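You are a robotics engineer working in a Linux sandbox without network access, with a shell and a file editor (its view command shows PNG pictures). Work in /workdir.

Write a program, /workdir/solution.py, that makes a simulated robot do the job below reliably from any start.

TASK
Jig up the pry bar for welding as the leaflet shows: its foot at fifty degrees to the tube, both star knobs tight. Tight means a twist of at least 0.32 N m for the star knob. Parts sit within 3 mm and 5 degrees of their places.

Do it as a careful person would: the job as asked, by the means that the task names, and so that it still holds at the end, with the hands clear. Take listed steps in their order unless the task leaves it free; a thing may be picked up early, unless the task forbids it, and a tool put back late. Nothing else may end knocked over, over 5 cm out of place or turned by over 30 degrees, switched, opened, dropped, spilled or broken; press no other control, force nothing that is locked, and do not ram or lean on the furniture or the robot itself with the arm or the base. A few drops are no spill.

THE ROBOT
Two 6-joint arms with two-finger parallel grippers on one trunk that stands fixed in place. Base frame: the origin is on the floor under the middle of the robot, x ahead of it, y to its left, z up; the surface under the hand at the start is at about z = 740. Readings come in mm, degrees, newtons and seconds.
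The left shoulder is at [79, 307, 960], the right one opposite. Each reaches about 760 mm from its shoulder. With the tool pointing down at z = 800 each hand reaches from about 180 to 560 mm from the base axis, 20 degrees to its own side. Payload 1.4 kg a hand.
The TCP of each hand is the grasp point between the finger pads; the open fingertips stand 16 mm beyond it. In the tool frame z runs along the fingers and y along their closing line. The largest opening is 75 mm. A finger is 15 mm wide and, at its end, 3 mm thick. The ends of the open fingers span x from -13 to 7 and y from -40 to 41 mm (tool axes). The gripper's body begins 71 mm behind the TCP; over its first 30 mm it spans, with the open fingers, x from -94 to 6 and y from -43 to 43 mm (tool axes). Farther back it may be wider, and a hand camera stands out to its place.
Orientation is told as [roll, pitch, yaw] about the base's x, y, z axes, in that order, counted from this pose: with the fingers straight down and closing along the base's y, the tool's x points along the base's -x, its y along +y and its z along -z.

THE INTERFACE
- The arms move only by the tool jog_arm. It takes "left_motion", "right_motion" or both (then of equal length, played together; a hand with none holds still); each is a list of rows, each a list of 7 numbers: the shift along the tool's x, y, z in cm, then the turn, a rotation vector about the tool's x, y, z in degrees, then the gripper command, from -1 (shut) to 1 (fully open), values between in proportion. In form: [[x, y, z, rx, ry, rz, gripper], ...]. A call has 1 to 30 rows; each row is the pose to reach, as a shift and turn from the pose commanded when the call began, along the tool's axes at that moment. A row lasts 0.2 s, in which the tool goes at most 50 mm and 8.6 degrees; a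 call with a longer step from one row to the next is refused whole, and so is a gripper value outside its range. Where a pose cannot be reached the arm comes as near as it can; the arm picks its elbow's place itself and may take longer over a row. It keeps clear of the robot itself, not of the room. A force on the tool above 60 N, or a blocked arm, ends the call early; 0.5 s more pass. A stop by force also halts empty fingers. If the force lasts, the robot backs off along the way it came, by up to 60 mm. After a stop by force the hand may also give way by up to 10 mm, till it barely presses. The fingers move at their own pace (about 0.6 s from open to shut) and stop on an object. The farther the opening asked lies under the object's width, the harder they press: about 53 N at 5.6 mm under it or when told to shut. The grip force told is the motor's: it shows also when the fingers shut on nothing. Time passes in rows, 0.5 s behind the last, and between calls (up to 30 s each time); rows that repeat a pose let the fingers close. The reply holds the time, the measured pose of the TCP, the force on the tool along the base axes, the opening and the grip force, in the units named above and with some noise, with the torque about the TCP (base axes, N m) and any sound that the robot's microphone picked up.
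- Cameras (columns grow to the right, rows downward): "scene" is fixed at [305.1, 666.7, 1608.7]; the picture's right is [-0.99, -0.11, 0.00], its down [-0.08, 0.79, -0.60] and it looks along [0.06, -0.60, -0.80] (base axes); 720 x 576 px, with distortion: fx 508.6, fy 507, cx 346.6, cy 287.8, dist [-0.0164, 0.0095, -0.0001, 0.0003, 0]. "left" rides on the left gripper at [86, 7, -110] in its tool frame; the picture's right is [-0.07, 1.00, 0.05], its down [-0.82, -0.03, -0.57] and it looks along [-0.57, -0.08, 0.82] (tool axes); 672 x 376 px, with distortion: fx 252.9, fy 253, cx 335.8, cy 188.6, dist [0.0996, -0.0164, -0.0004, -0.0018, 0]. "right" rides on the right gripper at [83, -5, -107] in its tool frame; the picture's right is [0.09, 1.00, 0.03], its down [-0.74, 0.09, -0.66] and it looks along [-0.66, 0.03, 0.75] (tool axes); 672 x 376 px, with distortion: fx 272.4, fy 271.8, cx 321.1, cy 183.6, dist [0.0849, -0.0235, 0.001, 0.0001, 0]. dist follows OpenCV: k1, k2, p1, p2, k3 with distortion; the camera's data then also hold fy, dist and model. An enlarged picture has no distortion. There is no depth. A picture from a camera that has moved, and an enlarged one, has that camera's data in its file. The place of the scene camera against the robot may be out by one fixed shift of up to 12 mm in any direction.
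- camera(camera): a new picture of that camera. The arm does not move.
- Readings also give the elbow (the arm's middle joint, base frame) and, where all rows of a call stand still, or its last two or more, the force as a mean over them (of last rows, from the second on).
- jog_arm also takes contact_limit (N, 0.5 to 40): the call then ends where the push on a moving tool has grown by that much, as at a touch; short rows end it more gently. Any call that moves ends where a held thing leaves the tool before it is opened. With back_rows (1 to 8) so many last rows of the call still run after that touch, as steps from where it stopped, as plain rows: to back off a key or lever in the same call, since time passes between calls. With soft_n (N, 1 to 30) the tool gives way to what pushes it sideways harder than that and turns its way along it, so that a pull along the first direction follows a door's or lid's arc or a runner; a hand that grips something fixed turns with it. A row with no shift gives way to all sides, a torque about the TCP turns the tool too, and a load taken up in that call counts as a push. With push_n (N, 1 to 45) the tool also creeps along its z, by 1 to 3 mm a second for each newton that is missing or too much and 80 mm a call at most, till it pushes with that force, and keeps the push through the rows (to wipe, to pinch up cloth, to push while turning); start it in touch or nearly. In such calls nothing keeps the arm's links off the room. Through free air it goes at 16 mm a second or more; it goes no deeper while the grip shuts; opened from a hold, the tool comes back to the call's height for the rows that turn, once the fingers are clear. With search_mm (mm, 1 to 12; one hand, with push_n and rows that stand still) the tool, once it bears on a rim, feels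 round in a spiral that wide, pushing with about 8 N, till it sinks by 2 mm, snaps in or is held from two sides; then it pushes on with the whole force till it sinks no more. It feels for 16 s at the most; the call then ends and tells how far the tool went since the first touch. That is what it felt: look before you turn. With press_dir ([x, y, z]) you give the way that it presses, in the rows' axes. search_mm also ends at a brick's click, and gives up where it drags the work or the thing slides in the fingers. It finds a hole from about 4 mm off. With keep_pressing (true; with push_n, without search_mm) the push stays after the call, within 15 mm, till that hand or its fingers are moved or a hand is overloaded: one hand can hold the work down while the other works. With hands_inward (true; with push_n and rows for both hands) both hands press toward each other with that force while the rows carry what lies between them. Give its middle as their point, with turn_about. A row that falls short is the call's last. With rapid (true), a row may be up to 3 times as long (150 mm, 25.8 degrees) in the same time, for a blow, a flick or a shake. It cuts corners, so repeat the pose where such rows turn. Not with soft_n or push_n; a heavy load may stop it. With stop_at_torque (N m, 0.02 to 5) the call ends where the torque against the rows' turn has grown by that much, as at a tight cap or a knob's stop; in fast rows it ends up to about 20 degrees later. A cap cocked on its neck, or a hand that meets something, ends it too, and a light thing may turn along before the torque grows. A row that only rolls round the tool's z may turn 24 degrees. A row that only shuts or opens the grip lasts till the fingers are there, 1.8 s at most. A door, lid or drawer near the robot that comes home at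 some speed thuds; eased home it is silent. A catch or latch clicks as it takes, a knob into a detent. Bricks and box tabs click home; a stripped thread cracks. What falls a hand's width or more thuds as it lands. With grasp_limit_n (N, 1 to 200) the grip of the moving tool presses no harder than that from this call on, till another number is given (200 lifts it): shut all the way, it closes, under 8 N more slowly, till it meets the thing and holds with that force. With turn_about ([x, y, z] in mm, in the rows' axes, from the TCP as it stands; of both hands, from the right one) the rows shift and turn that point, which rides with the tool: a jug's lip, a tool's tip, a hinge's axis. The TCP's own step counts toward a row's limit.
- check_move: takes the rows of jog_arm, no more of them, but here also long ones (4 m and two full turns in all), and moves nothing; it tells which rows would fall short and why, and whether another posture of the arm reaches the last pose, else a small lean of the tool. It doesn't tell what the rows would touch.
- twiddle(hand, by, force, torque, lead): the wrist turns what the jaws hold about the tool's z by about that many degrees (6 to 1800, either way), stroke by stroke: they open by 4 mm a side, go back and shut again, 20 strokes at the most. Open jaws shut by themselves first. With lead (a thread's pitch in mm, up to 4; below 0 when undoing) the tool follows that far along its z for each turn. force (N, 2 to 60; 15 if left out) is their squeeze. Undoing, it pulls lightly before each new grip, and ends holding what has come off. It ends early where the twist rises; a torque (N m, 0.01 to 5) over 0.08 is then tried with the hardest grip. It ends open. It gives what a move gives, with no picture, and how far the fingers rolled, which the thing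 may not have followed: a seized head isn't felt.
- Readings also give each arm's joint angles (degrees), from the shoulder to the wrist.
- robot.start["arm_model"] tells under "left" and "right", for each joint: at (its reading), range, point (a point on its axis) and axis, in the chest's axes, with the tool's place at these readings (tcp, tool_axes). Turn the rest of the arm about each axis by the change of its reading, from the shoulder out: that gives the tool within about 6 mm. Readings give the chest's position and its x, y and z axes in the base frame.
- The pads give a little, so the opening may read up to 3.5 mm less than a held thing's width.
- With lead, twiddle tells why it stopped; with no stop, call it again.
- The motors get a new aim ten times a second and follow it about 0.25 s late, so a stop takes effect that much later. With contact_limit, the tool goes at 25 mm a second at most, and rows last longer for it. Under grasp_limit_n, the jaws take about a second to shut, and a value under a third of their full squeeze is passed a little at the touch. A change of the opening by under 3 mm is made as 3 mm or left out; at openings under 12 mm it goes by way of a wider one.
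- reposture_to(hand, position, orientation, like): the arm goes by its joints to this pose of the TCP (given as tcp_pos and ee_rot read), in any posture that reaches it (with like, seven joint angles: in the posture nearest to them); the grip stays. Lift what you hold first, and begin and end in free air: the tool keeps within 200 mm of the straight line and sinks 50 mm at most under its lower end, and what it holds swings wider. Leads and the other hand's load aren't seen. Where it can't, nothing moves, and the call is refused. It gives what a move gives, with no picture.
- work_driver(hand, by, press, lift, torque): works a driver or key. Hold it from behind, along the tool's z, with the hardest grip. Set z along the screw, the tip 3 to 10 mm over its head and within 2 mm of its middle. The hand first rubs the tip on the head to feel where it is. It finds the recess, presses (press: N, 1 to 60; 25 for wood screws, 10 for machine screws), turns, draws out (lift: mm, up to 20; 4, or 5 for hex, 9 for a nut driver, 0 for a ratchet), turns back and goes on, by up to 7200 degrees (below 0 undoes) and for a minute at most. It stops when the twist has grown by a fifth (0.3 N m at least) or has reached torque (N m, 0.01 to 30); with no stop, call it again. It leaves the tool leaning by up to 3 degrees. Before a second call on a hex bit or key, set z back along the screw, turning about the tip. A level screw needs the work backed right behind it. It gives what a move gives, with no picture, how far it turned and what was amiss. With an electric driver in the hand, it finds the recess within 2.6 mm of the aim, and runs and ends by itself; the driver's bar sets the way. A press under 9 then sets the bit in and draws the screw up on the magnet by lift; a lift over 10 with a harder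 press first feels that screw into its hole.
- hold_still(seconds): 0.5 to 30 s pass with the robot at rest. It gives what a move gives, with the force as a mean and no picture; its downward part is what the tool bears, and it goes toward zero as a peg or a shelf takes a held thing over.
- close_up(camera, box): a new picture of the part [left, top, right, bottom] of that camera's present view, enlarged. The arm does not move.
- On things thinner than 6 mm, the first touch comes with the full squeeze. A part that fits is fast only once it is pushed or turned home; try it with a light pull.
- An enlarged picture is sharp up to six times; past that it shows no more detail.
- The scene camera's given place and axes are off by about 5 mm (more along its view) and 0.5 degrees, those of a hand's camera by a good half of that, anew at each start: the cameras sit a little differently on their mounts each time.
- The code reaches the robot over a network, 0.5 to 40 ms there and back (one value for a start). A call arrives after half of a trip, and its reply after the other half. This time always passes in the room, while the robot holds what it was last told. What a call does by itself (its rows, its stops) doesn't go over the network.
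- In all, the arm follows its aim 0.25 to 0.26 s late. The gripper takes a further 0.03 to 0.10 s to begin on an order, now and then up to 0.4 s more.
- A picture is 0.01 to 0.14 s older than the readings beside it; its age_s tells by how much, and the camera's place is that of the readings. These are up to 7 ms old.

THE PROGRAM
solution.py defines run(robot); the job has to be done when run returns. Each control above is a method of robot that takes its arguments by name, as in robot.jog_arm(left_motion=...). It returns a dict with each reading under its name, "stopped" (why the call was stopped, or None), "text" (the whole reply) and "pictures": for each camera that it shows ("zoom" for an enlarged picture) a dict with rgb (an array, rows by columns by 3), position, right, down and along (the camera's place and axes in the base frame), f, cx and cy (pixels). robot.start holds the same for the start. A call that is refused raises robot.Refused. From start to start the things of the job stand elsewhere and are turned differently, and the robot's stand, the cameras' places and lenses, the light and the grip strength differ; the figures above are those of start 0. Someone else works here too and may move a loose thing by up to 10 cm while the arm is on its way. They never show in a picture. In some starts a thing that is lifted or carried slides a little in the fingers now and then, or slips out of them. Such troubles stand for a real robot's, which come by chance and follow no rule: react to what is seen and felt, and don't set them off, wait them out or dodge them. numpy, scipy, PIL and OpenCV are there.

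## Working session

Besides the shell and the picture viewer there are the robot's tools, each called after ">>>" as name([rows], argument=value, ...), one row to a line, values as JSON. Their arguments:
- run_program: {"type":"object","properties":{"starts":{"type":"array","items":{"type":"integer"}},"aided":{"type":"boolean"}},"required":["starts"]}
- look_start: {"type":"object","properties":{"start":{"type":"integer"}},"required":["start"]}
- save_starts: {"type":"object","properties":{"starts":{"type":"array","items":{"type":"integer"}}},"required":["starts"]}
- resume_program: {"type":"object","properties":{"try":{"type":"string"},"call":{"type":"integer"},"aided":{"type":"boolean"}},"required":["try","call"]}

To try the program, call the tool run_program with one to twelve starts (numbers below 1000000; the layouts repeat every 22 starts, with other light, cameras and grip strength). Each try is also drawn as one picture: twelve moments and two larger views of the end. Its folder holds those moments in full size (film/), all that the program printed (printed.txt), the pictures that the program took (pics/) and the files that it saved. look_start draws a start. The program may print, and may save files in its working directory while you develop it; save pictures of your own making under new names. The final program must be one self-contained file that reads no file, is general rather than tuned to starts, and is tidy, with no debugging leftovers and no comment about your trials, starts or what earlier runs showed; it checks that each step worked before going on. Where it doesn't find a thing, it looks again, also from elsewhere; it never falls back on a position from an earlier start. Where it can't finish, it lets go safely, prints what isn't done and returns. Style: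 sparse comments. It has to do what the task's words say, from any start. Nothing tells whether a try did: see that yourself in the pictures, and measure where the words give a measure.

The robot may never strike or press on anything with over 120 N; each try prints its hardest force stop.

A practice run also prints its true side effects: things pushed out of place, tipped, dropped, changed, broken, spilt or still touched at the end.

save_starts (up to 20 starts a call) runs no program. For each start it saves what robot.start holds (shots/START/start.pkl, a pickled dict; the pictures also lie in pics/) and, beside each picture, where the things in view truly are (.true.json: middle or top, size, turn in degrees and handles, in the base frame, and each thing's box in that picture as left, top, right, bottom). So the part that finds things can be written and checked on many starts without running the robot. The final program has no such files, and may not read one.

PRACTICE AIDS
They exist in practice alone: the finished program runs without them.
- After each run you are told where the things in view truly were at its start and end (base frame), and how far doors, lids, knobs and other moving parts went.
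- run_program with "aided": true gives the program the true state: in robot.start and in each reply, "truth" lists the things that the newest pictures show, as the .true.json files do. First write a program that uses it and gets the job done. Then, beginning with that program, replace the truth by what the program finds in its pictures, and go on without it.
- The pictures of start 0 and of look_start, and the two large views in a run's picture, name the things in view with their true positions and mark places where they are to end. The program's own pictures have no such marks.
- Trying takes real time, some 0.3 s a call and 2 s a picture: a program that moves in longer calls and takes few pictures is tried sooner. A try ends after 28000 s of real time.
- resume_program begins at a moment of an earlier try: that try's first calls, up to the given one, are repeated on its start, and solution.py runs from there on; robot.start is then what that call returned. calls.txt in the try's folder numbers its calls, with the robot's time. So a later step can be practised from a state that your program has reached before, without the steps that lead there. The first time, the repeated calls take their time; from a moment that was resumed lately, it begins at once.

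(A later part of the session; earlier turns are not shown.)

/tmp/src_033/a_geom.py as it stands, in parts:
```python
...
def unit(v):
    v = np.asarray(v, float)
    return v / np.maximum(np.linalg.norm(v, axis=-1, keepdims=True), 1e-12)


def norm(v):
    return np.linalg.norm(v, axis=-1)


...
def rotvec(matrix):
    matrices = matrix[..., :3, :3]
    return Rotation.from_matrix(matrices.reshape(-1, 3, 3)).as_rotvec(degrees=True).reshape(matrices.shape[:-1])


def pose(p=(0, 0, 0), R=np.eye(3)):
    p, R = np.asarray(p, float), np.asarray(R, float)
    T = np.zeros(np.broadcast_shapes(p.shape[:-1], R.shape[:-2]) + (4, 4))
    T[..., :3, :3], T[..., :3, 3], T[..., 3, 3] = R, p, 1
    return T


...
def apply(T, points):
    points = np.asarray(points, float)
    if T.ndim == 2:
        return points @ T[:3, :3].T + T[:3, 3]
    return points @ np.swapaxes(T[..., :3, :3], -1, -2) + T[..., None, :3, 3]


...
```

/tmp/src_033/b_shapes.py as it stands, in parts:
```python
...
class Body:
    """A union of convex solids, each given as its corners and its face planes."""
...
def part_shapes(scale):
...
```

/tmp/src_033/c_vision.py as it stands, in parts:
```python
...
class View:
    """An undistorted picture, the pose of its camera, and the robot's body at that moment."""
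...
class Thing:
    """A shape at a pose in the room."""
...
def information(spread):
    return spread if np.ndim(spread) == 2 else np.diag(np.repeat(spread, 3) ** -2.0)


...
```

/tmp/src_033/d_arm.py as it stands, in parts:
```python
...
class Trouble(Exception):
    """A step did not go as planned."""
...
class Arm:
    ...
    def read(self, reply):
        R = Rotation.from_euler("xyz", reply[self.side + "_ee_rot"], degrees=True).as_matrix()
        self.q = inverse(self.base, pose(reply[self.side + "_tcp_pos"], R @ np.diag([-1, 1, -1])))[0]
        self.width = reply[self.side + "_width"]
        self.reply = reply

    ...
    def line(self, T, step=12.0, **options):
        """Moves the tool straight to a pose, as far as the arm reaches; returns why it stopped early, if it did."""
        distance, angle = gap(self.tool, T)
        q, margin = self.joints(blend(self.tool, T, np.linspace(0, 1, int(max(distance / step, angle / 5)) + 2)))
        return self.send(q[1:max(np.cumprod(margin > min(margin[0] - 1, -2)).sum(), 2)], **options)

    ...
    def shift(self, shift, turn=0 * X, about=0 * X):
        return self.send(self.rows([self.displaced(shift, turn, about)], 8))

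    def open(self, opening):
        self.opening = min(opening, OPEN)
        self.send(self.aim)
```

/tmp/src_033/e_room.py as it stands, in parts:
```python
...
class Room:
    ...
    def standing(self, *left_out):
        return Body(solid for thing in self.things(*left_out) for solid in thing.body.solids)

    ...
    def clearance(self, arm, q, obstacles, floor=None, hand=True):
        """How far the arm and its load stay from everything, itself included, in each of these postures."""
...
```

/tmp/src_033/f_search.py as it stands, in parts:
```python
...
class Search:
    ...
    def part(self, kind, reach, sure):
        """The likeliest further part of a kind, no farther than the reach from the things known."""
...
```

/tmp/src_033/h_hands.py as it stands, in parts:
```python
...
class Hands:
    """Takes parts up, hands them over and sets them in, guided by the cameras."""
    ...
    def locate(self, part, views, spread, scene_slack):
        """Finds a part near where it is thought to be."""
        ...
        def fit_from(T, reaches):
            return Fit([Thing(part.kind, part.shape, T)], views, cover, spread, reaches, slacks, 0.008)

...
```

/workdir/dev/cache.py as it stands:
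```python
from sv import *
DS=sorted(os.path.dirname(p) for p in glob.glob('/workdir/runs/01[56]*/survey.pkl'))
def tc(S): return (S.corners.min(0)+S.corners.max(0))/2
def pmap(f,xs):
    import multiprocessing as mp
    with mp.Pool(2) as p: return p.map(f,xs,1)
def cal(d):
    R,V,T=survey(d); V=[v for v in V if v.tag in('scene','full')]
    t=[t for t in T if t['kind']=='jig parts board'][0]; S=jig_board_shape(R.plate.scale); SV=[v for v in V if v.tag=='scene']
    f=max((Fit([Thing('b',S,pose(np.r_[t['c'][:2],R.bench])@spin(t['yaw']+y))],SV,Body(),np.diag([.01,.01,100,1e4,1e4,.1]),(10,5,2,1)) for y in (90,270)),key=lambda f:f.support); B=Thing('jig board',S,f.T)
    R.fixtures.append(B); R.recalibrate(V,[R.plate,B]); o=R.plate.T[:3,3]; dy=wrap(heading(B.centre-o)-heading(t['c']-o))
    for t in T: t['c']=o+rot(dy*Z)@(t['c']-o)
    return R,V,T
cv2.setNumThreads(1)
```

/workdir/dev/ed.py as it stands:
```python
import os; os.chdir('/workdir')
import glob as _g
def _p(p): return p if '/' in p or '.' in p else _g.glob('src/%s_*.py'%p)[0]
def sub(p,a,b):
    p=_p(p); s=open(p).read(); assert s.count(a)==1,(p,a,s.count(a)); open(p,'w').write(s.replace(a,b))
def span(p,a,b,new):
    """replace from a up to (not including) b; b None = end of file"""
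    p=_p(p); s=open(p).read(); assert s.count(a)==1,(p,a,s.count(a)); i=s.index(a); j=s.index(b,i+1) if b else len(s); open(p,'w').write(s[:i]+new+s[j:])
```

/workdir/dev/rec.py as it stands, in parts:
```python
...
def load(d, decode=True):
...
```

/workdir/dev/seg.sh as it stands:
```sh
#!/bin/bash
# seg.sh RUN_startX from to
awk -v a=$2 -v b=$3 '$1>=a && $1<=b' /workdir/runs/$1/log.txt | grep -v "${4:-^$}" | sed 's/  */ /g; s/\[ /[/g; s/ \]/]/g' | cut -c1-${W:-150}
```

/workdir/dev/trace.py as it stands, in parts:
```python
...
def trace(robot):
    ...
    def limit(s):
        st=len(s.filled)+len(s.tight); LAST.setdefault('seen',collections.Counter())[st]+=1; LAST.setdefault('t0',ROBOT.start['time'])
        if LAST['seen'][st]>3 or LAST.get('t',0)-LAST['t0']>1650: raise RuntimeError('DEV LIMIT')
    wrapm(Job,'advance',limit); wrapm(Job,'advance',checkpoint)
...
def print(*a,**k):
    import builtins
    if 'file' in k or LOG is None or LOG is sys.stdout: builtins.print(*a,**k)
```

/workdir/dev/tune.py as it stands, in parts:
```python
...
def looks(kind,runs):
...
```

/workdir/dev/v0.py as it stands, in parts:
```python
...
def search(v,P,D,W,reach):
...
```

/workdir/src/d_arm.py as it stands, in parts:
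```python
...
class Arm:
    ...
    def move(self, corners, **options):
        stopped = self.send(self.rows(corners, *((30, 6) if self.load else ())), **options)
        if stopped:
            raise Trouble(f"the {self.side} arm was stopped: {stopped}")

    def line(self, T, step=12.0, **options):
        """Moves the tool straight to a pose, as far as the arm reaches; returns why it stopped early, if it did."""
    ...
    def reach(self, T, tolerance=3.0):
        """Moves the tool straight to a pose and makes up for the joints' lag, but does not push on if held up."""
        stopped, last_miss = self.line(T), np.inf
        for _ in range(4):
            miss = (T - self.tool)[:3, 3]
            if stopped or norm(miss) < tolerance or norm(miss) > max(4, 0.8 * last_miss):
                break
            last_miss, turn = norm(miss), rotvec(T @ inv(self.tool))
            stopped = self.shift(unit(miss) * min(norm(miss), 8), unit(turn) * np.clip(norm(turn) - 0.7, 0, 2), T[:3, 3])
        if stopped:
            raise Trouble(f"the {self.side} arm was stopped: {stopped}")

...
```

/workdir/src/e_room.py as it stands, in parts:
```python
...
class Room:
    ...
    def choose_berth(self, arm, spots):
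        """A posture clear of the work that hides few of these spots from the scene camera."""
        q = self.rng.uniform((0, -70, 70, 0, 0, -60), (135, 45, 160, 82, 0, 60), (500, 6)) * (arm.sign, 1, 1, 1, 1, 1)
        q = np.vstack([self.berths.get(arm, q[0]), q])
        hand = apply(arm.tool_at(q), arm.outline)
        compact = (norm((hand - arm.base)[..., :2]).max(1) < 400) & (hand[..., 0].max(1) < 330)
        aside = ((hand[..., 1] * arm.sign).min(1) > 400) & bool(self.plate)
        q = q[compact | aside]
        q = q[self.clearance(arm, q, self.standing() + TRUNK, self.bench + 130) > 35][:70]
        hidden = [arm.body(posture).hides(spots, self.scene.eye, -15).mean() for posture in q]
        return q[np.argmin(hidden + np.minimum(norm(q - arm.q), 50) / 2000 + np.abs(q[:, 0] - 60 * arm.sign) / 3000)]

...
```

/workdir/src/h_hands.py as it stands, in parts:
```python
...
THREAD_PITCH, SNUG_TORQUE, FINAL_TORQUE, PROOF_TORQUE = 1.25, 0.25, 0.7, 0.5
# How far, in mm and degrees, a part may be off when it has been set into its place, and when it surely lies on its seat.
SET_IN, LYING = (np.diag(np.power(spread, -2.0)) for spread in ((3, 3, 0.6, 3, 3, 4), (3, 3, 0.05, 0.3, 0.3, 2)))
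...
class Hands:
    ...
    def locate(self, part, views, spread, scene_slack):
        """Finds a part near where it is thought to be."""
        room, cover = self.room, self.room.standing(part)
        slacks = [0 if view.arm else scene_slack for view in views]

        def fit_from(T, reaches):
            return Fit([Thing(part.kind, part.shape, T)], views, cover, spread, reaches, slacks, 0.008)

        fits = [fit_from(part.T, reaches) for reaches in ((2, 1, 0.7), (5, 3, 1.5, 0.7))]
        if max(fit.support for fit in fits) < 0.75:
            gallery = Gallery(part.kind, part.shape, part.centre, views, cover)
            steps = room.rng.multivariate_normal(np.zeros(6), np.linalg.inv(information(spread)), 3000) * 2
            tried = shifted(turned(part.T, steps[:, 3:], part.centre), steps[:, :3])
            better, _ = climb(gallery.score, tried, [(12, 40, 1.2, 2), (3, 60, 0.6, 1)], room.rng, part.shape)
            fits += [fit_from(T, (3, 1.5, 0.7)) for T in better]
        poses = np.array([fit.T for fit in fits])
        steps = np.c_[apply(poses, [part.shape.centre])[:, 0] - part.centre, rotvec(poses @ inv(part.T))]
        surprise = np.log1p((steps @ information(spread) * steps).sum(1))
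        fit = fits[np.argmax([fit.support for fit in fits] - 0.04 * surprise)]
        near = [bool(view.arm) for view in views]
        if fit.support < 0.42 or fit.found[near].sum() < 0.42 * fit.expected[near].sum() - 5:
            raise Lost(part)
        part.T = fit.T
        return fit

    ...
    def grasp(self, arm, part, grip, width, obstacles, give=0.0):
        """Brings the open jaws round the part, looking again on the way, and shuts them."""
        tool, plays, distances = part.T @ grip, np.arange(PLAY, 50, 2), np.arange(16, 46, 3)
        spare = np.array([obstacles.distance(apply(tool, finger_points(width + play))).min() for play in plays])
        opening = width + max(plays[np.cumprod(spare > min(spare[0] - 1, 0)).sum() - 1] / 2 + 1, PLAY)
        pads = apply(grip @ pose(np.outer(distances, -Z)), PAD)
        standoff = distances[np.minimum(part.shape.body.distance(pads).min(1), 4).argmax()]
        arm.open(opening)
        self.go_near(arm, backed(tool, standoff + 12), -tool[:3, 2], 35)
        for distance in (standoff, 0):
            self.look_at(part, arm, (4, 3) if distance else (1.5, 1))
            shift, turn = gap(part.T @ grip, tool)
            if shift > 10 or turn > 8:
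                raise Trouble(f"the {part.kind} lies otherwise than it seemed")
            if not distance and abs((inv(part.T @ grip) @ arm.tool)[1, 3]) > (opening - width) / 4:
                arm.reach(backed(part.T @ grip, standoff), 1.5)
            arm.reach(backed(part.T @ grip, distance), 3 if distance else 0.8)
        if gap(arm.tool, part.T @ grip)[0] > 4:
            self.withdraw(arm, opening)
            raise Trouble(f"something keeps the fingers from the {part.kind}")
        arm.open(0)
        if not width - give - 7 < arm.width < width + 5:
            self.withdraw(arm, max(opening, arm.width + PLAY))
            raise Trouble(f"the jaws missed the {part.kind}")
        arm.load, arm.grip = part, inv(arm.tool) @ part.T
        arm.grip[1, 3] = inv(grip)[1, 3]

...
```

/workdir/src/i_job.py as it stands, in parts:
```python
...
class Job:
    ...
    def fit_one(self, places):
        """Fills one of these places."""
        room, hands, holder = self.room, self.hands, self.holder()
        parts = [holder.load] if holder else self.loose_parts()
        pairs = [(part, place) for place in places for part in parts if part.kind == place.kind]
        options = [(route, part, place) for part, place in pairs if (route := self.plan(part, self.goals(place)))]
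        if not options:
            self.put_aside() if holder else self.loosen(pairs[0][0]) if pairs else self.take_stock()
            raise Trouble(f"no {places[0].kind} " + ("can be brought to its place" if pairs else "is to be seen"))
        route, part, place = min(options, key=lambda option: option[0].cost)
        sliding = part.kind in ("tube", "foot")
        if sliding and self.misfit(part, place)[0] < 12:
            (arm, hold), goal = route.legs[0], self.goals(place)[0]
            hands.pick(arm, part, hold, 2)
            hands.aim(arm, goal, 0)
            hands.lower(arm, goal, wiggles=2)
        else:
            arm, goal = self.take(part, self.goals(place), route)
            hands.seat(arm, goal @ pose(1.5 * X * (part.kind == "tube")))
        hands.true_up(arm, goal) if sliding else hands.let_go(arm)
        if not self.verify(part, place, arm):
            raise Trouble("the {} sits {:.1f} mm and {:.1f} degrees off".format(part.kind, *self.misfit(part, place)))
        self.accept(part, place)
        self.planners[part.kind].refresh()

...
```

```bash
cd /workdir && awk '/^class Fit/,/^class Gallery/' src/c_vision.py | head -150
```

```text
class Fit:
    """The rigid motion of some things that lays their edges best onto the pictures.

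    The spread (mm, degrees) or a full information matrix tells how far they may move,
    the slack how far each camera may be off, the doubt by what share their size may be off,
    and the reaches how far edges are sought in each round.
    """

    def __init__(self, things, views, others=Body(), spread=(5, 10), reaches=(4, 2, 1), slack=0.0, doubt=0.0):
        self.centre = centre = np.mean([thing.centre for thing in things], 0)
        radius = max(norm(thing.centre - centre) + thing.shape.radius for thing in things)
        covers = [(others + view.robot_body).between(centre, view.eye, radius + 15) for view in views]
        prior = block_diag(information(spread), *[
            np.linalg.inv((loose ** 2 + 1e-4) * np.eye(3) + doubt ** 2 * np.outer(view.eye - centre, view.eye - centre))
            for view, loose in zip(views, np.broadcast_to(slack, len(views)))])
        x = np.zeros(len(prior))
        self.expected, self.found, normal = np.zeros(len(views)), np.zeros(len(views)), prior
        for reach in reaches:
            blocks = []
            for v, (view, cover) in enumerate(zip(views, covers)):
                motion = shifted(self.motion_of(x), x[6 + 3 * v:9 + 3 * v])
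                for thing in things:
                    sight = thing.sight(view, motion @ thing.T, cover, reach)
                    if sight:
                        points, lengths, across = sight[:3]
                        J = np.zeros((len(points), len(x)))
                        J[:, :3] = J[:, 6 + 3 * v:9 + 3 * v] = across
                        J[:, 3:6] = np.radians(np.cross(points - apply(motion, centre), across))
                        blocks.append((v, J, lengths, *sight[3:]))
            step = np.zeros(len(x))
            for share in (0.7, 0.45, 0.3, 0.2):
                normal, pull = prior.copy(), -prior @ x
                self.expected[:], self.found[:] = 0, 0
                for v, J, lengths, offsets, strength, pixel in blocks:
                    misses = offsets - (J @ step)[:, None]
                    merit = strength / (1 + (misses / (share * reach + 0.7 * pixel[:, None])) ** 2) ** 2
                    best = np.arange(len(J)), merit.argmax(1)
                    weight = merit[best] * lengths / 10 / ((0.3 * pixel) ** 2 + 0.1 ** 2)
                    normal += J.T @ (J * weight[:, None])
                    pull += J.T @ (weight * offsets[best])
                    self.expected[v] += lengths.sum()
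                    self.found[v] += lengths @ (strength / (1 + (misses / (0.5 + 0.6 * pixel[:, None])) ** 4)).max(1)
                step = np.linalg.solve(normal, pull)
            x[3:6], step[3:6] = rotvec(rot(step[3:6]) @ rot(x[3:6])), 0
            x += step
        self.motion, self.shifts = self.motion_of(x), x[6:].reshape(-1, 3)
        self.T = self.motion @ things[0].T
        self.covariance = np.linalg.inv(normal)[:6, :6]
        self.support = self.found.sum() / (self.expected.sum() + 10)

    def motion_of(self, x):
        return shifted(turned(np.eye(4), x[3:6], self.centre), x[:3])


def tint(*ramps):
    """How well a colour suits a thing: a product of ramps over log(red / green) and log(green / blue)."""
    def share(rgb):
        red, green, blue = np.moveaxis(np.log(rgb + np.float32(10)), -1, 0)
        return np.prod([np.clip((a * (red - green) + b * (green - blue) - start) / (full - start), 0, 1)
                        for a, b, start, full in ramps], 0)
    return share


def darkness(image, *windows):
    """How much darker each pixel is than its surroundings, in each of these windows at least."""
    light = np.log(functools.reduce(np.maximum, cv2.split(image)) + np.float32(10))
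    return np.min([cv2.morphologyEx(light, cv2.MORPH_BLACKHAT, np.uint8(window)) for window in windows], 0)


def hollow(image):
    return np.clip(2 * darkness(image, np.ones((1, 25)), np.ones((25, 1)), np.eye(19), np.eye(19)[::-1]) - 0.6, 0, 1)


def dusky(image):
    return np.clip(4 * darkness(image, np.ones((45, 45))) - 0.4, 0, 1)


def blackish(rgb):
    top = np.maximum(np.maximum(rgb[..., 0], rgb[..., 1]), rgb[..., 2])
    return tint((1, 1, 0.5, 0.25), (1, 1, -0.4, -0.2), (1, 0, -0.25, -0.12))(rgb) / (1 + (top / 150) ** 6)


COLOURS = {
    "finger": lambda rgb: 1 / (1 + (rgb.max(-1) / 80) ** 4),
    "pin": tint((1, -0.6, 0.25, 0.7)),
    "chill": tint((1, 0, 0.25, 0.6), (-0.35, 1, -0.05, 0.15)),
    "strap": tint((-1, 0, 0.0, 0.22), (0, 1, -0.05, 0.1)),
    "saddle": tint((-1, -1, 0.1, 0.4), (0, -1, -0.05, 0.08)),
    "block": tint((-0.7, 1, 0.35, 0.85)),
    "knob": blackish,
}


def edge_pixels(image, mask=1):
    """The pixels on edges, the weakest first, with the slope across each and its strength."""
    dx, dy = (cv2.Sobel(np.log(image + 25), -1, *order) * 1000 for order in ((1, 0), (0, 1)))
    rows, columns = np.nonzero(cv2.Canny(np.int16(dx), np.int16(dy), 90, 160, L2gradient=True) * mask)
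    slopes = np.stack([dx[rows, columns], dy[rows, columns]], -1)
    slopes = slopes[np.arange(len(rows)), norm(slopes).argmax(1)]
    order = np.argsort(norm(slopes))
    return np.c_[columns, rows][order], slopes[order], (norm(slopes) / np.hypot(norm(slopes), 300))[order]


class Evidence:
    """What several pictures agree on in a box of space, cell by cell: colours, and level edges by direction."""

    CELL, WAYS = 4.0, 12

    def __init__(self, views, low, high, cover):
        self.low = np.asarray(low, float)
        self.size = np.ceil((high - self.low) / self.CELL).astype(int) + 1
        self.heights = self.low[2] + self.CELL * np.arange(self.size[2])
        self.views, self.masks, self.polls, self.taken = views, [], {}, np.zeros(self.size[::-1], bool)
        for view in views:
            pixels = np.stack(np.meshgrid(*[(np.arange(n // 8) + 0.5) * n / (n // 8) for n in view.size]), -1)
            spots = view.ground(pixels, low[2]).reshape(-1, 3)
            hidden = (view.robot_body + cover).hides(spots, view.eye, -4) | (unit(view.eye - spots)[:, 2] < 0.45)
            self.masks.append(cv2.resize(np.uint8(~hidden).reshape(pixels.shape[:2]), tuple(view.size)))
        self.count = self.gather(np.float32(mask[::2, ::2]) for mask in self.masks) + 0.7
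        self.unexplained = [mask.copy() for mask in self.masks]

    def explain(self, thing):
        """Leaves a known thing's space and edges out of further searches."""
        body = thing.body
        ranges = [np.arange(a - 4, b + 8, self.CELL) for a, b in zip(body.low.min(0), body.high.max(0))]
        cells = self.cells(np.stack(np.meshgrid(*ranges), -1)).ravel()
        self.taken.put(cells[body.distance(self.middles(cells), 3) < 2], True)
        for view, mask in zip(self.views, self.unexplained):
            thing.blot_edges(mask, view)
        vars(self).pop("edges", None)

    def gather(self, half_size_images):
        total = np.zeros(self.size[::-1], np.float32)
        for view, image in zip(self.views, half_size_images):
            lens = view.matrix * [[1], [1], [2]]
            for layer, z in zip(total, self.heights):
                H = np.c_[lens[:, :2] * self.CELL, lens @ np.r_[self.low[:2], z, 1]]
                layer += cv2.warpPerspective(image, H, tuple(self.size[:2]), flags=cv2.WARP_INVERSE_MAP | 1)
        return total

    def votes(self, colour):
        if colour not in self.polls:
            images = (colour(cv2.pyrDown(view.rgb)) * mask[::2, ::2] for view, mask in zip(self.views, self.masks))
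            self.polls[colour] = self.gather(np.float32(image) for image in images) / self.count
        return self.polls[colour]

    def edges(self):
        volume = np.zeros((self.WAYS, *self.size[::-1]), np.float16)
        for view, mask in zip(self.views, self.unexplained):
```

View /tmp/m.jpg

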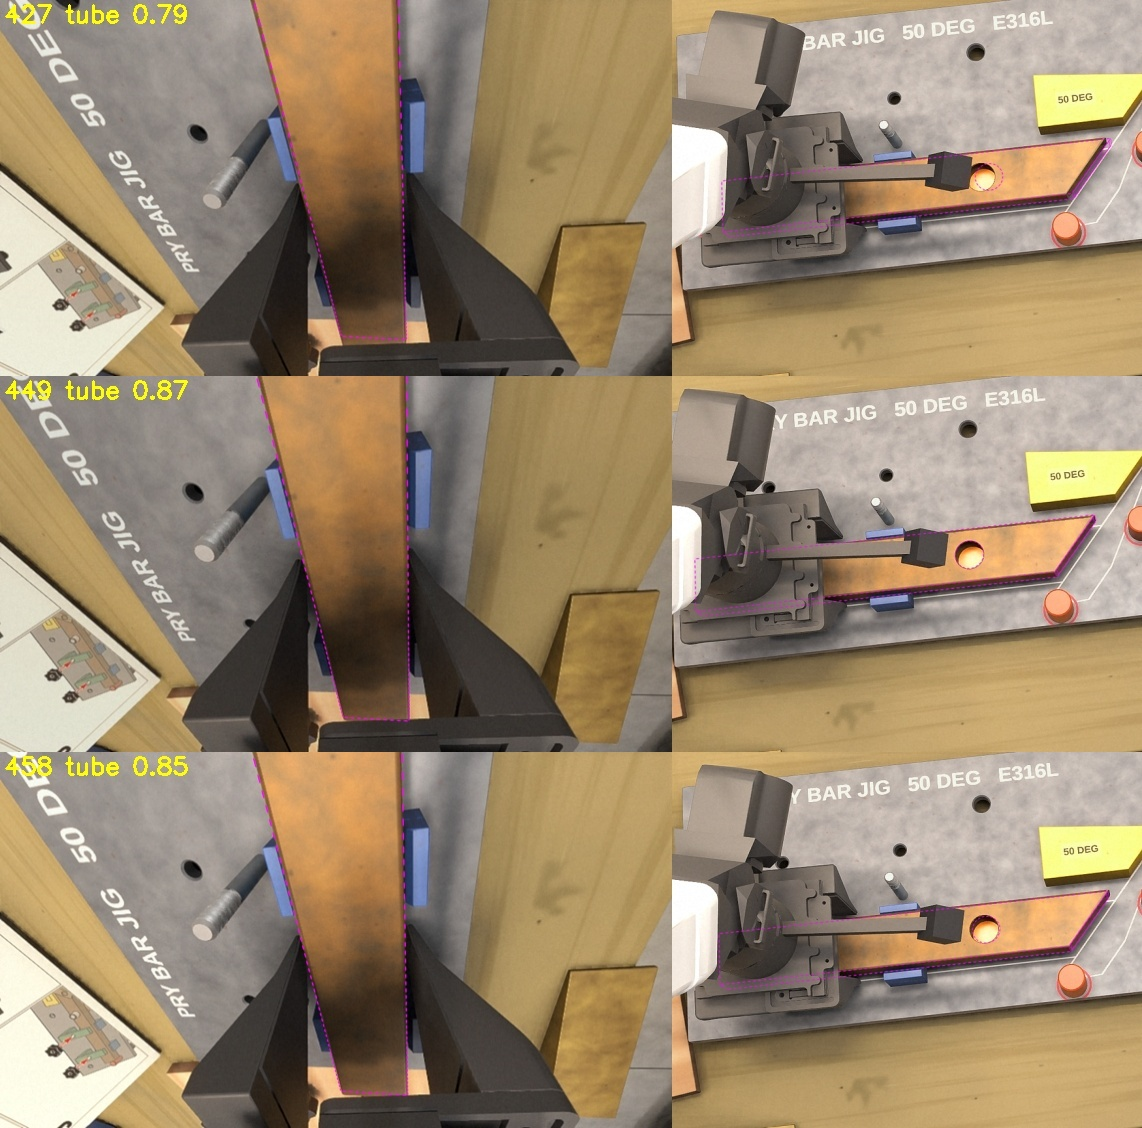

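```bash
cd /workdir && cat > /tmp/e1.py <<'E'
exec(open('/workdir/dev/ed.py').read())
span('d','        stopped, last_miss = self.line(T), np.inf','        if stopped:\n            raise Trouble(f"the {self.side} arm was stopped: {stopped}")\n\n    def displaced',
'''        stopped, last_miss = self.line(T), np.inf if self.load else 12
        for attempt in range(4):
            miss, turn = (T - self.tool)[:3, 3], rotvec(T @ inv(self.tool))
            if stopped or not tolerance + 0.4 * attempt < norm(miss) < max(5, 0.8 * last_miss):
                break
            last_miss, share = norm(miss), min(0.9, 8 / norm(miss))
            stopped = self.shift(share * miss, unit(turn) * min(share * norm(turn), 2.5), T[:3, 3])
''')
sub('h','3 if distance else 0.8)\n        if gap(arm.tool, part.T @ grip)[0] > 4:','3 if distance else 1.2)\n        if gap(arm.tool, part.T @ grip)[0] > 4.5:')
sub('e','''        q = q[self.clearance(arm, q, self.standing() + TRUNK, self.bench + 130) > 35][:70]
''','''        gaps = self.clearance(arm, q, self.standing() + TRUNK, self.bench + 130)
        q = q[gaps >= min(35, np.sort(gaps)[-6])][:70]
''')
sub('c','''        self.covariance = np.linalg.inv(normal)[:6, :6]
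''','''        self.covariance, self.strain = np.linalg.inv(normal)[:6, :6], x[6:] @ prior[6:, 6:] @ x[6:]
''')
E
python3 /tmp/e1.py; cat dev/off.py; ls dev; sed -i 's/\[st\]>3 or/[st]>6 or/; s/>1650:/>2400:/' dev/trace.py
```

```text
import sys; sys.path.insert(0,"/workdir/dev")
"""Offline access to a checkpoint: job=cp('023',391)."""
from cache import *
for _f in sorted(glob.glob('/workdir/src/*.py')): exec(compile(open(_f).read(),_f,'exec'))
exec(open('/workdir/dev/trace.py').read())
def cp(run,n,start=''):
    global ROBOT,LOG
    ROBOT=Stub(); LOG=sys.stdout
    return restore(glob.glob('/workdir/runs/%s_start%s*/cp/%04d.pkl'%(run,start,n))[0])
__pycache__
basic.py
build.sh
cache.py
cal0.py
cal1.py
cal2.py
crop.py
dims.py
ed.py
estat.py
feat.py
grip0.py
jl.py
jl2.py
jl3.py
jl4.py
jl5.py
lag.py
lg.sh
lib.py
marks0.py
meas0.py
mock.py
mont.py
off.py
prof.py
rec.py
replay.py
rp.py
seg.sh
survey_solution.py
sv.py
t1.py
t10.py
t11.py
t12.py
t13.py
t14.py
t2.py
t3.py
t4.py
t5.py
t6.py
t7.py
t8.py
t9.py
top.py
tr.py
tr2.py
trace.py
truth.py
tune.py
v0.py
why.py
wig.py
world.py
```

```bash
cd /workdir && grep -l "looks.pkl" dev/*.py; for f in $(grep -l "looks.pkl" dev/t1[1-4].py); do echo "--- $f"; cat $f; done | head -70; cat dev/estat.py dev/wig.py
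```

```text
dev/trace.py
dev/tune.py
import sys,re,glob,collections,numpy as np
np.set_printoptions(precision=1,suppress=True)
D=collections.defaultdict(list)
for f in sum((glob.glob(a+'*/log.txt') for a in sys.argv[1:]),[]):
    L=open(f).read().split('\n')
    for l,nx in zip(L,L[1:]):
        m=re.search(r'see (\w+) .* S E\[(.*?)\] t(\d+)/(\d+)',l)
        if m: D[m[1],'seated' if 'misfit' in nx.lower() else 'held'].append([float(x) for x in m[2].split()]+[abs(int(m[3])-int(m[4]))%175])
for k,v in sorted(D.items()): v=np.array(v); print(k,len(v),'med',np.median(v,0),'p90',np.percentile(abs(v),90,axis=0))
import sys,glob,re
from rec import load
for d in sorted(sum([glob.glob('../runs/%s*'%a) for a in sys.argv[1:]],[])):
    L=load(d,False); kind=''
    for l in open(d+'/log.txt'):
        w=l.split()
        if len(w)>3 and w[2]=='seat': kind=' '.join([w[3],w[4][0],w[6]])
        if len(w)>3 and w[2] in('lowered','BLOCKED'):
            tr=re.findall(r'(-?[\d.]+)/(-?[\d.]+)',l); n=int(w[0]); s=[]
            for j,t in enumerate(tr):
                nm,k,r=L[n-len(tr)+1+j]; side='left' if 'left_motion' in k else 'right'
                if nm=='jog_arm' and len(k[side+'_motion'])==13: s.append('%.0f>%.0f'%(float(tr[j-1][0]),float(t[0]))); e=r[side+'_joint angles'][3]
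            if s: print(d[-2:],kind,'e%d'%e,w[2][0],*s,end=' | ')
```

```bash
cd /workdir && cat dev/tune.py; sed -n '/^class View/,/^class Thing/p' src/c_vision.py | head -60
```

```text
from cache import *
import dims
def looks(kind,runs):
    out=[]
    for f in sum((glob.glob(os.path.join('/workdir/runs',r+'*/looks.pkl')) for r in runs),[]):
        with open(f,'rb') as h:
            while True:
                try: d=pickle.load(h)
                except Exception: break
                if d['kind']==kind and len(d['views'])==2 and min(d.get('found',[99]))>30:
                    out.append(dict(T=d['T'],scale=d['scale'],slack=d['slack'],views=[View(dict(v,rgb=cv2.imdecode(v['jpg'],1)),v['T'],Body(v['cover'])) for v in d['views']]))
    return out
def peg(radius,length,centre=(0,0)): return lathe([(radius,0),(radius,1.2-length),(radius-1.2,-length)],centre,20)
def pin(p,I): return Shape([lathe([(p['r']-.7,p['z']),(p['r'],p['z']+.7),(p['r'],p['top']-.6),(p['r']-.6,p['top'])])],[peg(p['pr'],p['pl'])],scale=I['scale'])
def chill(p,I): return Shape([prism(circle(p['r'],32),p['z'],p['top'])],[peg(6,p['pl'])],scale=I['scale'])
def saddle(p,I):
    wall=np.array([(x,y,z) for x in (-p['x'],p['x']) for y,z in ((p['i'],p['z']),(p['y'],p['z']),(p['y'],p['top']),(23,p['top']),(p['i'],24.2))])
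    return Shape([box((-p['x'],p['x']),(-p['y'],p['y']),(p['z'],p['f'])),wall,wall*(1,-1,1)],[np.vstack([at_height(7*SQUARE),at_height(6.5*SQUARE,-12)])],scale=I['scale'])
def grow(o,d):
    e=unit(np.roll(o,-1,0)-o); n=e[:,::-1]*(1,-1); m=np.roll(n,1,0); return o+d*(n+m)/(1+(n*m).sum(1))[:,None]
def block(p,I): return Shape([prism(grow(BLOCK_OUTLINE,p['g']),p['z'],p['top'])],[peg(6,12),peg(6,12,(34,12))],scale=I['scale'],step=3)
def tube(p,I):
    ends=lambda s:(np.c_[np.full(len(s),p['a']),s],np.c_[p['b']+.839*s[:,0],s])
    return Shape([np.vstack(ends(SQUARE*(p['y'],p['z'])+(0,10)))],(),bore(p['r'],10-p['z'],10+p['z'])+list(zip(ends(SQUARE*(18.2,8.4)+(0,10)),(-X,unit((1,-.839,0))))),I['scale'],4)
def sleeve(p,I): return Shape([prism(circle(p['r'],28),17-p['h'],17+p['h'])],(),bore(p['b'],17-p['h'],17+p['h']),I['scale'])
def foot(p,I): return Shape([prism(grow(FOOT_OUTLINE,p['g'])+np.outer([0,0,0,0,0,1,1],(p['tip'],0)),22-p['h'],22+p['h'])],(),bore(p['b'],22-p['h'],22+p['h'],(p['bx'],p['by'])),I['scale'],3)
def strap(p,I): return Shape([prism(rounded_box((-p['x'],p['x']),(p['a'],p['b']),2),p['u'],p['top']),box((-p['hx'],p['hx']),(p['h0'],p['h1']),(p['z'],p['u']))],[peg(4,7,(0,36))],bore(p['r'],p['u'],p['top']),I['scale'],3)
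def knob(p,I):
    arc=np.radians([-30,-15,-10,-5,0,5,10,15,30]); lobe=np.c_[np.cos(arc),np.sin(arc)]*(p['r']+p['a']*np.cos(6*arc))[:,None]
    return Shape([apply(spin(a),prism(np.vstack([lobe,-lobe]),p['z'],p['top'])) for a in (0,60,120)],[prism(circle(p['hub'],24),0,p['z'])],bore(p['b'],0,p['top']),I['scale'],smooth=.3)
P=dict(pin=dict(r=10,z=0,top=31.8,pr=6,pl=13),chill=dict(r=16,z=0,top=14.7,pl=12),saddle=dict(x=14,y=28,z=0,top=28,f=15,i=20.5),block=dict(g=0,z=0,top=26),tube=dict(a=-202,b=78,y=19.8,z=9.6,r=10.5),
 sleeve=dict(r=10.05,h=17,b=7.35),foot=dict(g=0,tip=0,h=21.9,b=7.5,bx=21,by=-12),strap=dict(x=11,a=-54,b=44,u=35,top=44.8,hx=11,h0=28,h1=44,z=0,r=4.9),knob=dict(r=17.8,a=2.18,z=8,top=20.75,hub=9.65,b=4.35))
def go(k):
    L=looks(k,sys.argv[1].split(','))
    for name,J,sl in (('sighted',[i for i in L if i['slack']<1],.4),('loose',[i for i in L if i['slack']>1],1.5)):
        J=[J[i] for i in np.random.default_rng(0).permutation(len(J))[:40]]
        if J: dims.tune(globals()[k],P[k],J,{n:.3 for n in P[k]},3,(3,5),sl,(2,1),k)
if __name__=='__main__': pmap(go,sys.argv[2:] or list(P))
class View:
    """An undistorted picture, the pose of its camera, and the robot's body at that moment."""

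    def __init__(self, picture, T, robot_body, arm=None):
        self.rgb, self.T, self.robot_body = picture["rgb"], T, robot_body
        self.arm, self.q = arm, arm and arm.q
        self.f, self.middle = picture["f"], np.array([picture["cx"], picture["cy"]]) - 0.5
        self.size = np.array(self.rgb.shape[1::-1])

    @property
    def eye(self):
        return self.T[:3, 3]

    @property
    def matrix(self):
        return np.array([(self.f, 0, self.middle[0]), (0, self.f, self.middle[1]), Z]) @ inv(self.T)[:3]

    def project(self, points):
        local = (points - self.eye) @ self.T[:3, :3]
        return local[..., :2] / np.maximum(local[..., 2:], 1) * self.f + self.middle

    def ground(self, pixels, height):
        rays = at_height((pixels - self.middle) / self.f, 1) @ self.T[:3, :3].T
        return self.eye + rays * (height - self.eye[2]) / np.minimum(rays[..., 2:], -1e-3)

    def inside(self, pixels, margin=2):
        return ((pixels >= margin) & (pixels < self.size - 1 - margin)).all(-1)

    def smooth(self, sigma):
        return cv2.GaussianBlur(self.rgb.astype(np.float32), (0, 0), sigma)

    def edges(self, points, tangents, reach, widths=None, colour=None, outward=None, tinted=None):
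        """What the picture offers near model edges: the way across each, offsets along it in mm, and strengths."""
        pixels = self.project(points)
        across = unit(np.cross(tangents, points - self.eye))
        lengthwise = unit(self.project(points + 0.1 * tangents) - pixels)
        normal = lengthwise[:, ::-1] * (1, -1)
        gain = ((self.project(points + 0.1 * across) - pixels) * normal).sum(1) * 10
        normal, gain = normal * np.sign(gain)[:, None], np.maximum(np.abs(gain), 1e-3)
        span = max(reach * np.median(gain), 2.5)
        blur = max(0.7, span / 14) if widths is None else 0.7
        steps = np.arange(-span, span + 0.01, 0.7 * blur)
        low, high = np.clip([pixels.min(0) - span - 12, pixels.max(0) + span + 14], 0, self.size).astype(int)
        image = cv2.GaussianBlur(self.rgb[low[1]:high[1], low[0]:high[0]].astype(np.float32), (0, 0), blur)
        line = (pixels - low)[:, None] + steps[:, None] * normal[:, None]

        def slope(at, direction):
            return lookup(image, at + blur * direction[:, None]) - lookup(image, at - blur * direction[:, None])

        if widths is None:
            response = norm(slope(line, normal))
            clean = np.maximum(response - 1.2 * norm(slope(line, lengthwise)), 0)
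        else:
            half = (self.project(points + np.cross(Z, tangents) * widths[:, None] / 2) - pixels) * normal
            half = (np.maximum(np.abs(half.sum(1)), 1.2)[:, None] * normal)[:, None]
            rise, fall = slope(line - half, normal)[..., 0], -slope(line + half, normal)[..., 0]
            clean = response = 1.7 * np.sqrt(np.maximum(rise, 0) * np.maximum(fall, 0))
        before, peak, after = response[:, :-2], response[:, 1:-1], response[:, 2:]
        clean, line = clean[:, 1:-1], line[:, 1:-1]
        floor = 4 + 0.06 * lookup(image, line).mean(-1)
```

```bash
cd /workdir && cat > /tmp/e2.py <<'E'
exec(open('/workdir/dev/ed.py').read())
sub('h','''        fits = [fit_from(part.T, reaches) for reaches in ((2, 1, 0.7), (5, 3, 1.5, 0.7))]
''','''        fits = [fit_from(part.T, reaches) for reaches in ((2, 1, 0.7), (5, 3, 1.5, 0.7))]
        if part.kind in SLIDING:
            fits += [fit_from(max(fits, key=SUPPORT).T @ pose(step * X), (2, 1, 0.7)) for step in (-6, -3, 3, 6)]
''')
sub('h','''np.log1p((steps @ information(spread) * steps).sum(1))''','''np.log1p((steps @ information(spread) * steps).sum(1) + [fit.strain for fit in fits])''')
sub('h','''# How far, in mm and degrees, a part may be off when''','''SLIDING = ("tube", "foot")
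# How far, in mm and degrees, a part may be off when''')
sub('i','''part.kind in ("tube", "foot")''','''part.kind in SLIDING''')
E
python3 /tmp/e2.py; cat > dev/t15.py <<'E'
from cache import *
import re
for _f in sorted(glob.glob('/workdir/src/*.py')): exec(compile(open(_f).read(),_f,'exec'))
class R_:
    rng=np.random.default_rng(0)
    def standing(s,*a): return Body()
def go(f):
    cv2.setNumThreads(1)
    E={}
    for l in open(f.replace('looks.pkl','log.txt')):
        m=re.search(r'^ *(\d+) .*see (\w+) .* S E\[(.*?)\]',l)
        if m: E[int(m[1])]=np.array([float(x) for x in m[3].split()])
    out=[]; H=Hands.__new__(Hands); H.room=R_(); S=None
    with open(f,'rb') as h:
        while True:
            try: d=pickle.load(h)
            except Exception: break
            if d['kind'] in SLIDING and d['n'] in E and 'prior' in d:
                S=S or part_shapes(d['scale']); V=[]
                for v in d['views']:
                    w=View(dict(v,rgb=cv2.imdecode(v['jpg'],1)),v['T'],Body(v['cover'])); w.arm=v['arm']; V.append(w)
                p=Thing(d['kind'],S[d['kind']],d['prior']); t=time.process_time()
                try: fit=H.locate(p,V,d['spread'],d['slack'])
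                except Lost: continue
                dx=(p.centre-apply(d['T'],p.shape.centre))@d['T'][:3,0]
                out.append((f[-21:-10],d['n'],d['kind'],d['held'],E[d['n']][0],E[d['n']][0]+dx,fit.support,time.process_time()-t))
    return out
if __name__=='__main__':
    rows=sum(pmap(go,sorted(sum((glob.glob('/workdir/runs/%s*/looks.pkl'%a) for a in sys.argv[1:]),[]))),[])
    for k in SLIDING:
        for held in (0,1):
            r=[x for x in rows if x[2]==k and x[3]==held]; a=np.array([x[4:] for x in r])
            print(k,held,len(r),'med',np.median(a,0).round(2),'sd',a[:,:2].std(0).round(2))
            for x in r:
                if max(abs(x[4]-np.median(a[:,0])),abs(x[5]-np.median(a[:,0])))>1.8: print('   ',x[0],x[1],np.round(x[4:7],2))
E
cd dev && time python3 t15.py 033 032
```

```text
tube 0 64 med [-0.1  -0.09  0.79  0.17] sd [1.54 2.  ]
    033_start67 427 [9.   8.97 0.78]
    033_start67 449 [ 1.1  12.52  0.71]
    033_start67 458 [4.7  1.57 0.86]
    033_start67 468 [5.3  1.02 0.88]
    033_start67 480 [1.8  0.23 0.88]
tube 1 38 med [0.05 0.04 0.8  0.17] sd [1.68 1.8 ]
    032_start48 433 [-1.8  -1.82  0.78]
    032_start48 437 [-1.9  -1.88  0.78]
    032_start55 484 [4.4  4.28 0.76]
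    033_start55 515 [-7.4  -8.58  0.67]
    033_start67 398 [2.   2.   0.86]
foot 0 44 med [-0.1  -0.12  0.78  0.14] sd [0.52 0.5 ]
foot 1 30 med [-0.25 -0.16  0.77  0.15] sd [0.8  0.82]
    032_start48 639 [1.9  1.92 0.75]
real	0m19.430s
user	0m36.149s
sys	0m0.676s
```

```bash
cd /workdir && python3 - <<'E'
exec(open('/workdir/dev/ed.py').read())
sub('h','fit_from(max(fits, key=SUPPORT).T @ pose(step * X)','fit_from(part.T @ pose(step * X)')
E
cd dev && time python3 t15.py 033 032 031; ./seg.sh 033_start55 505 535 | cut -c1-150
```

```text
 506 574 grasped 41.8 of 39.5 [0. 0.1 -0.6]
 510 576 see tube l 0.87 [0.8 0.9] d [-0.8 4.1 3.7] [-0.3 -0.3 -0.6] sc 5.2 L E[-4.2 -0.9 -0.6] t84/80
 510 576 seat tube left lean 15
 513 586 jig l 0.57 154 [2.2 0.7 -2.3] [-0.4 1.4 -0.4]
 515 586 see tube l 0.60 [0.8 0.5] d [-4.7 -0.3 5.3] [-1.1 -1. 0.5] sc 19.4 S E[-7.4 4.6 -4.2] t2/4
 517 588 jig l 0.80 304 [-4.7 3.9 4.3] [0. -1.1 0.5]
 519 588 see tube l 0.77 [0.8 0.8] d [5.2 0.5 -6.2] [-3.4 0.6 0.7] sc 0.9 S E[-1. -0.5 -2.6] t3/3
 521 590 jig l 0.79 392 [0.2 0. 0.5] [-0. -0.1 0.]
 523 591 jig l 0.80 352 [0.4 0.6 -0.2] [0.1 -0.1 -0.]
 525 592 jig l 0.80 324 [0.1 -0.1 -0.4] [-0. 0. 0.]
 527 594 jig l 0.84 302 [-1. -1.2 0.1] [-0. -0. -0.1]
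 529 595 jig l 0.82 333 [-0.3 -1. 0.3] [-0. 0. -0.1]
 530 596 aimed [0.8 -1.6 19.9] [-1.3 0.9 -0.3] E[-0.4 -0.8 -2.9] t2/1multiprocessing.pool.RemoteTraceback: 
"""
Traceback (most recent call last):
  File "/workdir/dev/t15.py", line 18, in go
    if d['kind'] in SLIDING and d['n'] in E and 'prior' in d:
                                ~^^^^^
KeyError: 'n'
"""

The above exception was the direct cause of the following exception:

Traceback (most recent call last):
  File "/workdir/dev/t15.py", line 29, in <module>
    rows=sum(pmap(go,sorted(sum((glob.glob('/workdir/runs/%s*/looks.pkl'%a) for a in sys.argv[1:]),[]))),[])
             ~~~~^^^^^^^^^^^^^^^^^^^^^^^^^^^^^^^^^^^^^^^^^^^^^^^^^^^^^^^^^^^^^^^^^^^^^^^^^^^^^^^^^^^^^^^
  File "/workdir/dev/cache.py", line 6, in pmap
    with mp.Pool(2) as p: return p.map(f,xs,1)
                                 ~~~~~^^^^^^^^
KeyError: 'n'

real	0m18.706s
user	0m35.663s
sys	0m0.437s
```

```bash
cd /workdir/dev && time python3 t15.py 033 032
```

```text
tube 0 64 med [-0.1  -0.1   0.79  0.18] sd [1.54 1.46]
    033_start67 427 [9.   4.29 0.84]
    033_start67 449 [1.1  8.51 0.72]
    033_start67 458 [4.7  4.65 0.84]
    033_start67 468 [5.3  0.95 0.88]
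    033_start67 480 [1.8  0.23 0.87]
tube 1 38 med [0.05 0.04 0.81 0.17] sd [1.68 1.97]
    032_start48 433 [-1.8  -1.82  0.78]
    032_start48 437 [-1.9  -1.83  0.78]
    032_start55 484 [4.4  4.28 0.76]
    033_start55 515 [-7.4  -9.97  0.57]
    033_start67 398 [2.   2.05 0.86]
foot 0 44 med [-0.1  -0.12  0.79  0.15] sd [0.52 0.51]
foot 1 30 med [-0.25 -0.15  0.77  0.15] sd [0.8  0.83]
    032_start48 639 [1.9  1.97 0.75]
real	0m18.874s
user	0m36.017s
sys	0m0.344s
```

```bash
cd /workdir/dev && cat > t16.py <<'E'
from t15 import *
S=None
with open('/workdir/runs/033_start67/looks.pkl','rb') as h:
    while True:
        try: d=pickle.load(h)
        except Exception: break
        if d['n'] in (417,427,458,468):
            S=S or part_shapes(d['scale']); V=[]
            for v in d['views']:
                w=View(dict(v,rgb=cv2.imdecode(v['jpg'],1)),v['T'],Body(v['cover'])); w.arm=v['arm']; V.append(w)
            print(d['n'],'old',((d['T']-d['prior'])[:3,3]@d['T'][:3,0]).round(1),norm(V[1].eye-d['T'][:3,3]))
            for doubt in (.008,.002):
              for step,re_ in [(0,(5,3,1.5,.7))]+[(s,(2,1,.7)) for s in (-6,-3,0,3,6)]:
                f=Fit([Thing('tube',S['tube'],d['prior']@pose(step*X))],V,Body(),d['spread'],re_,[0,d['slack']],doubt)
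                print('  ',doubt,step,((f.T-d['prior'])[:3,3]@d['T'][:3,0]).round(1),'%.2f'%f.support,(f.found/f.expected).round(2),'strain %.0f'%f.strain,f.shifts[1].round(1))
E
python3 t16.py
```

```text
417 old -0.5 1135.4360866197492
   0.008 0 -0.5 0.85 [0.88 0.85] strain 4 [ 1.5  1.3 -5.9]
   0.008 -6 -1.9 0.72 [0.86 0.67] strain 25 [  7.4   7.4 -36.5]
   0.008 -3 2.0 0.83 [0.85 0.83] strain 22 [  6.9   6.8 -33.6]
   0.008 0 2.0 0.82 [0.85 0.82] strain 22 [  7.    6.8 -34. ]
   0.008 3 6.0 0.78 [0.87 0.76] strain 26 [  7.4   7.1 -36. ]
   0.008 6 9.7 0.70 [0.85 0.66] strain 26 [  7.5   7.  -36.3]
   0.002 0 -0.9 0.85 [0.88 0.85] strain 9 [ 1.1  0.7 -3.3]
   0.002 -6 -5.5 0.71 [0.84 0.67] strain 20 [ 1.3  0.6 -1.9]
   0.002 -3 -0.7 0.83 [0.82 0.85] strain 16 [ 1.5  0.9 -3.6]
   0.002 0 0.6 0.74 [0.85 0.71] strain 20 [ 1.2  0.4 -1. ]
   0.002 3 2.5 0.78 [0.81 0.78] strain 8 [ 1.   0.4 -1.3]
   0.002 6 6.5 0.70 [0.83 0.67] strain 18 [ 1.3  0.6 -2.2]
427 old 5.9 1135.071819354915
   0.008 0 5.9 0.78 [0.82 0.77] strain 27 [  7.7   7.4 -36.9]
   0.008 -6 -6.6 0.72 [0.82 0.69] strain 15 [-4.7 -4.5 21.6]
   0.008 -3 1.2 0.84 [0.82 0.85] strain 27 [  7.5   7.3 -35.9]
   0.008 0 -1.8 0.68 [0.83 0.63] strain 12 [-4.1 -3.8 19.1]
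   0.008 3 -0.2 0.57 [0.83 0.49] strain 12 [-4.1 -3.8 19.5]
   0.008 6 3.3 0.60 [0.83 0.53] strain 15 [-4.7 -4.3 22.2]
   0.002 0 2.0 0.73 [0.83 0.7 ] strain 21 [ 1.7  0.8 -3. ]
   0.002 -6 -4.9 0.69 [0.82 0.66] strain 25 [-2.1 -1.8  8.5]
   0.002 -3 -2.3 0.77 [0.82 0.77] strain 34 [ 2.6  1.9 -8.3]
   0.002 0 1.0 0.65 [0.81 0.6 ] strain 8 [ 1.1  0.6 -2.3]
   0.002 3 3.3 0.60 [0.8  0.54] strain 12 [ 1.7  1.1 -4.9]
   0.002 6 5.4 0.55 [0.81 0.47] strain 21 [-1.8 -1.5  7.7]
458 old 3.8 1135.6272353614295
   0.008 0 3.8 0.84 [0.83 0.85] strain 19 [  7.    7.2 -36. ]
   0.008 -6 -0.3 0.71 [0.83 0.68] strain 21 [  7.4   7.9 -38.4]
   0.008 -3 3.8 0.84 [0.82 0.85] strain 19 [  7.    7.3 -35.8]
   0.008 0 3.8 0.84 [0.83 0.85] strain 19 [  7.1   7.3 -36.2]
   0.008 3 7.9 0.74 [0.86 0.71] strain 27 [  7.7   7.4 -36.7]
   0.008 6 10.3 0.69 [0.86 0.65] strain 20 [  7.4   7.4 -38. ]
   0.002 0 0.5 0.87 [0.85 0.89] strain 9 [ 1.2  0.7 -2.7]
   0.002 -6 -4.5 0.68 [0.86 0.62] strain 24 [ 1.5  0.6 -1.5]
   0.002 -3 0.5 0.86 [0.86 0.88] strain 20 [ 1.6  0.7 -2.6]
   0.002 0 0.5 0.87 [0.85 0.88] strain 21 [ 1.6  0.8 -2.7]
   0.002 3 3.5 0.61 [0.8  0.56] strain 19 [ 1.9  1.1 -4.2]
   0.002 6 6.6 0.70 [0.81 0.67] strain 8 [ 1.1  0.5 -2. ]
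468 old 0.6 1135.410763809557
   0.008 0 -2.3 0.76 [0.77 0.77] strain 12 [-4.9 -5.1 26. ]
   0.008 -6 -3.8 0.88 [0.88 0.89] strain 3 [ 1.3  0.9 -4. ]
   0.008 -3 -3.7 0.88 [0.89 0.89] strain 3 [ 1.3  0.9 -4.2]
   0.008 0 0.6 0.74 [0.81 0.71] strain 3 [ 1.3  0.9 -3.9]
   0.008 3 4.4 0.74 [0.82 0.69] strain 3 [ 1.3  0.9 -4. ]
   0.008 6 7.0 0.71 [0.82 0.65] strain 3 [ 1.3  0.9 -4. ]
   0.002 0 -0.8 0.77 [0.89 0.71] strain 6 [ 0.6 -0.4  0.3]
   0.002 -6 -3.8 0.88 [0.89 0.89] strain 5 [ 1.1  0.8 -3.2]
   0.002 -3 -3.7 0.88 [0.89 0.89] strain 5 [ 1.1  0.8 -3.3]
   0.002 0 0.4 0.74 [0.82 0.7 ] strain 4 [ 0.9  0.6 -2.3]
   0.002 3 4.2 0.73 [0.82 0.69] strain 4 [ 0.9  0.5 -2.2]
   0.002 6 6.7 0.71 [0.83 0.64] strain 4 [ 1.   0.5 -2.2]
```

```bash
cd /workdir && python3 - <<'E'
exec(open('/workdir/dev/ed.py').read())
sub('h',' + [fit.strain for fit in fits])',')')
sub('h','slacks, 0.008)','slacks, scene_slack / 250)')
sub('c','self.covariance, self.strain = np.linalg.inv(normal)[:6, :6], x[6:] @ prior[6:, 6:] @ x[6:]','self.covariance = np.linalg.inv(normal)[:6, :6]')
E
cd dev && time python3 t15.py 033 032
```

```text
tube 0 64 med [-0.1   0.03  0.8   0.18] sd [1.54 0.6 ]
    033_start67 427 [9.   1.03 0.85]
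    033_start67 458 [4.7  1.26 0.86]
    033_start67 468 [5.3  0.83 0.88]
    033_start67 480 [1.8  0.05 0.88]
tube 1 38 med [0.05 0.02 0.8  0.17] sd [1.68 1.46]
    032_start48 433 [-1.8  -0.73  0.78]
    032_start48 437 [-1.9  -0.82  0.78]
    032_start55 484 [4.4  3.75 0.73]
    033_start55 515 [-7.4  -6.89  0.6 ]
    033_start67 398 [2.   1.26 0.86]
foot 0 44 med [-0.1  -0.02  0.78  0.15] sd [0.52 0.49]
foot 1 30 med [-0.25 -0.14  0.77  0.15] sd [0.8  0.63]
    032_start48 639 [1.9  0.2  0.75]
real	0m18.854s
user	0m35.974s
sys	0m0.310s
```

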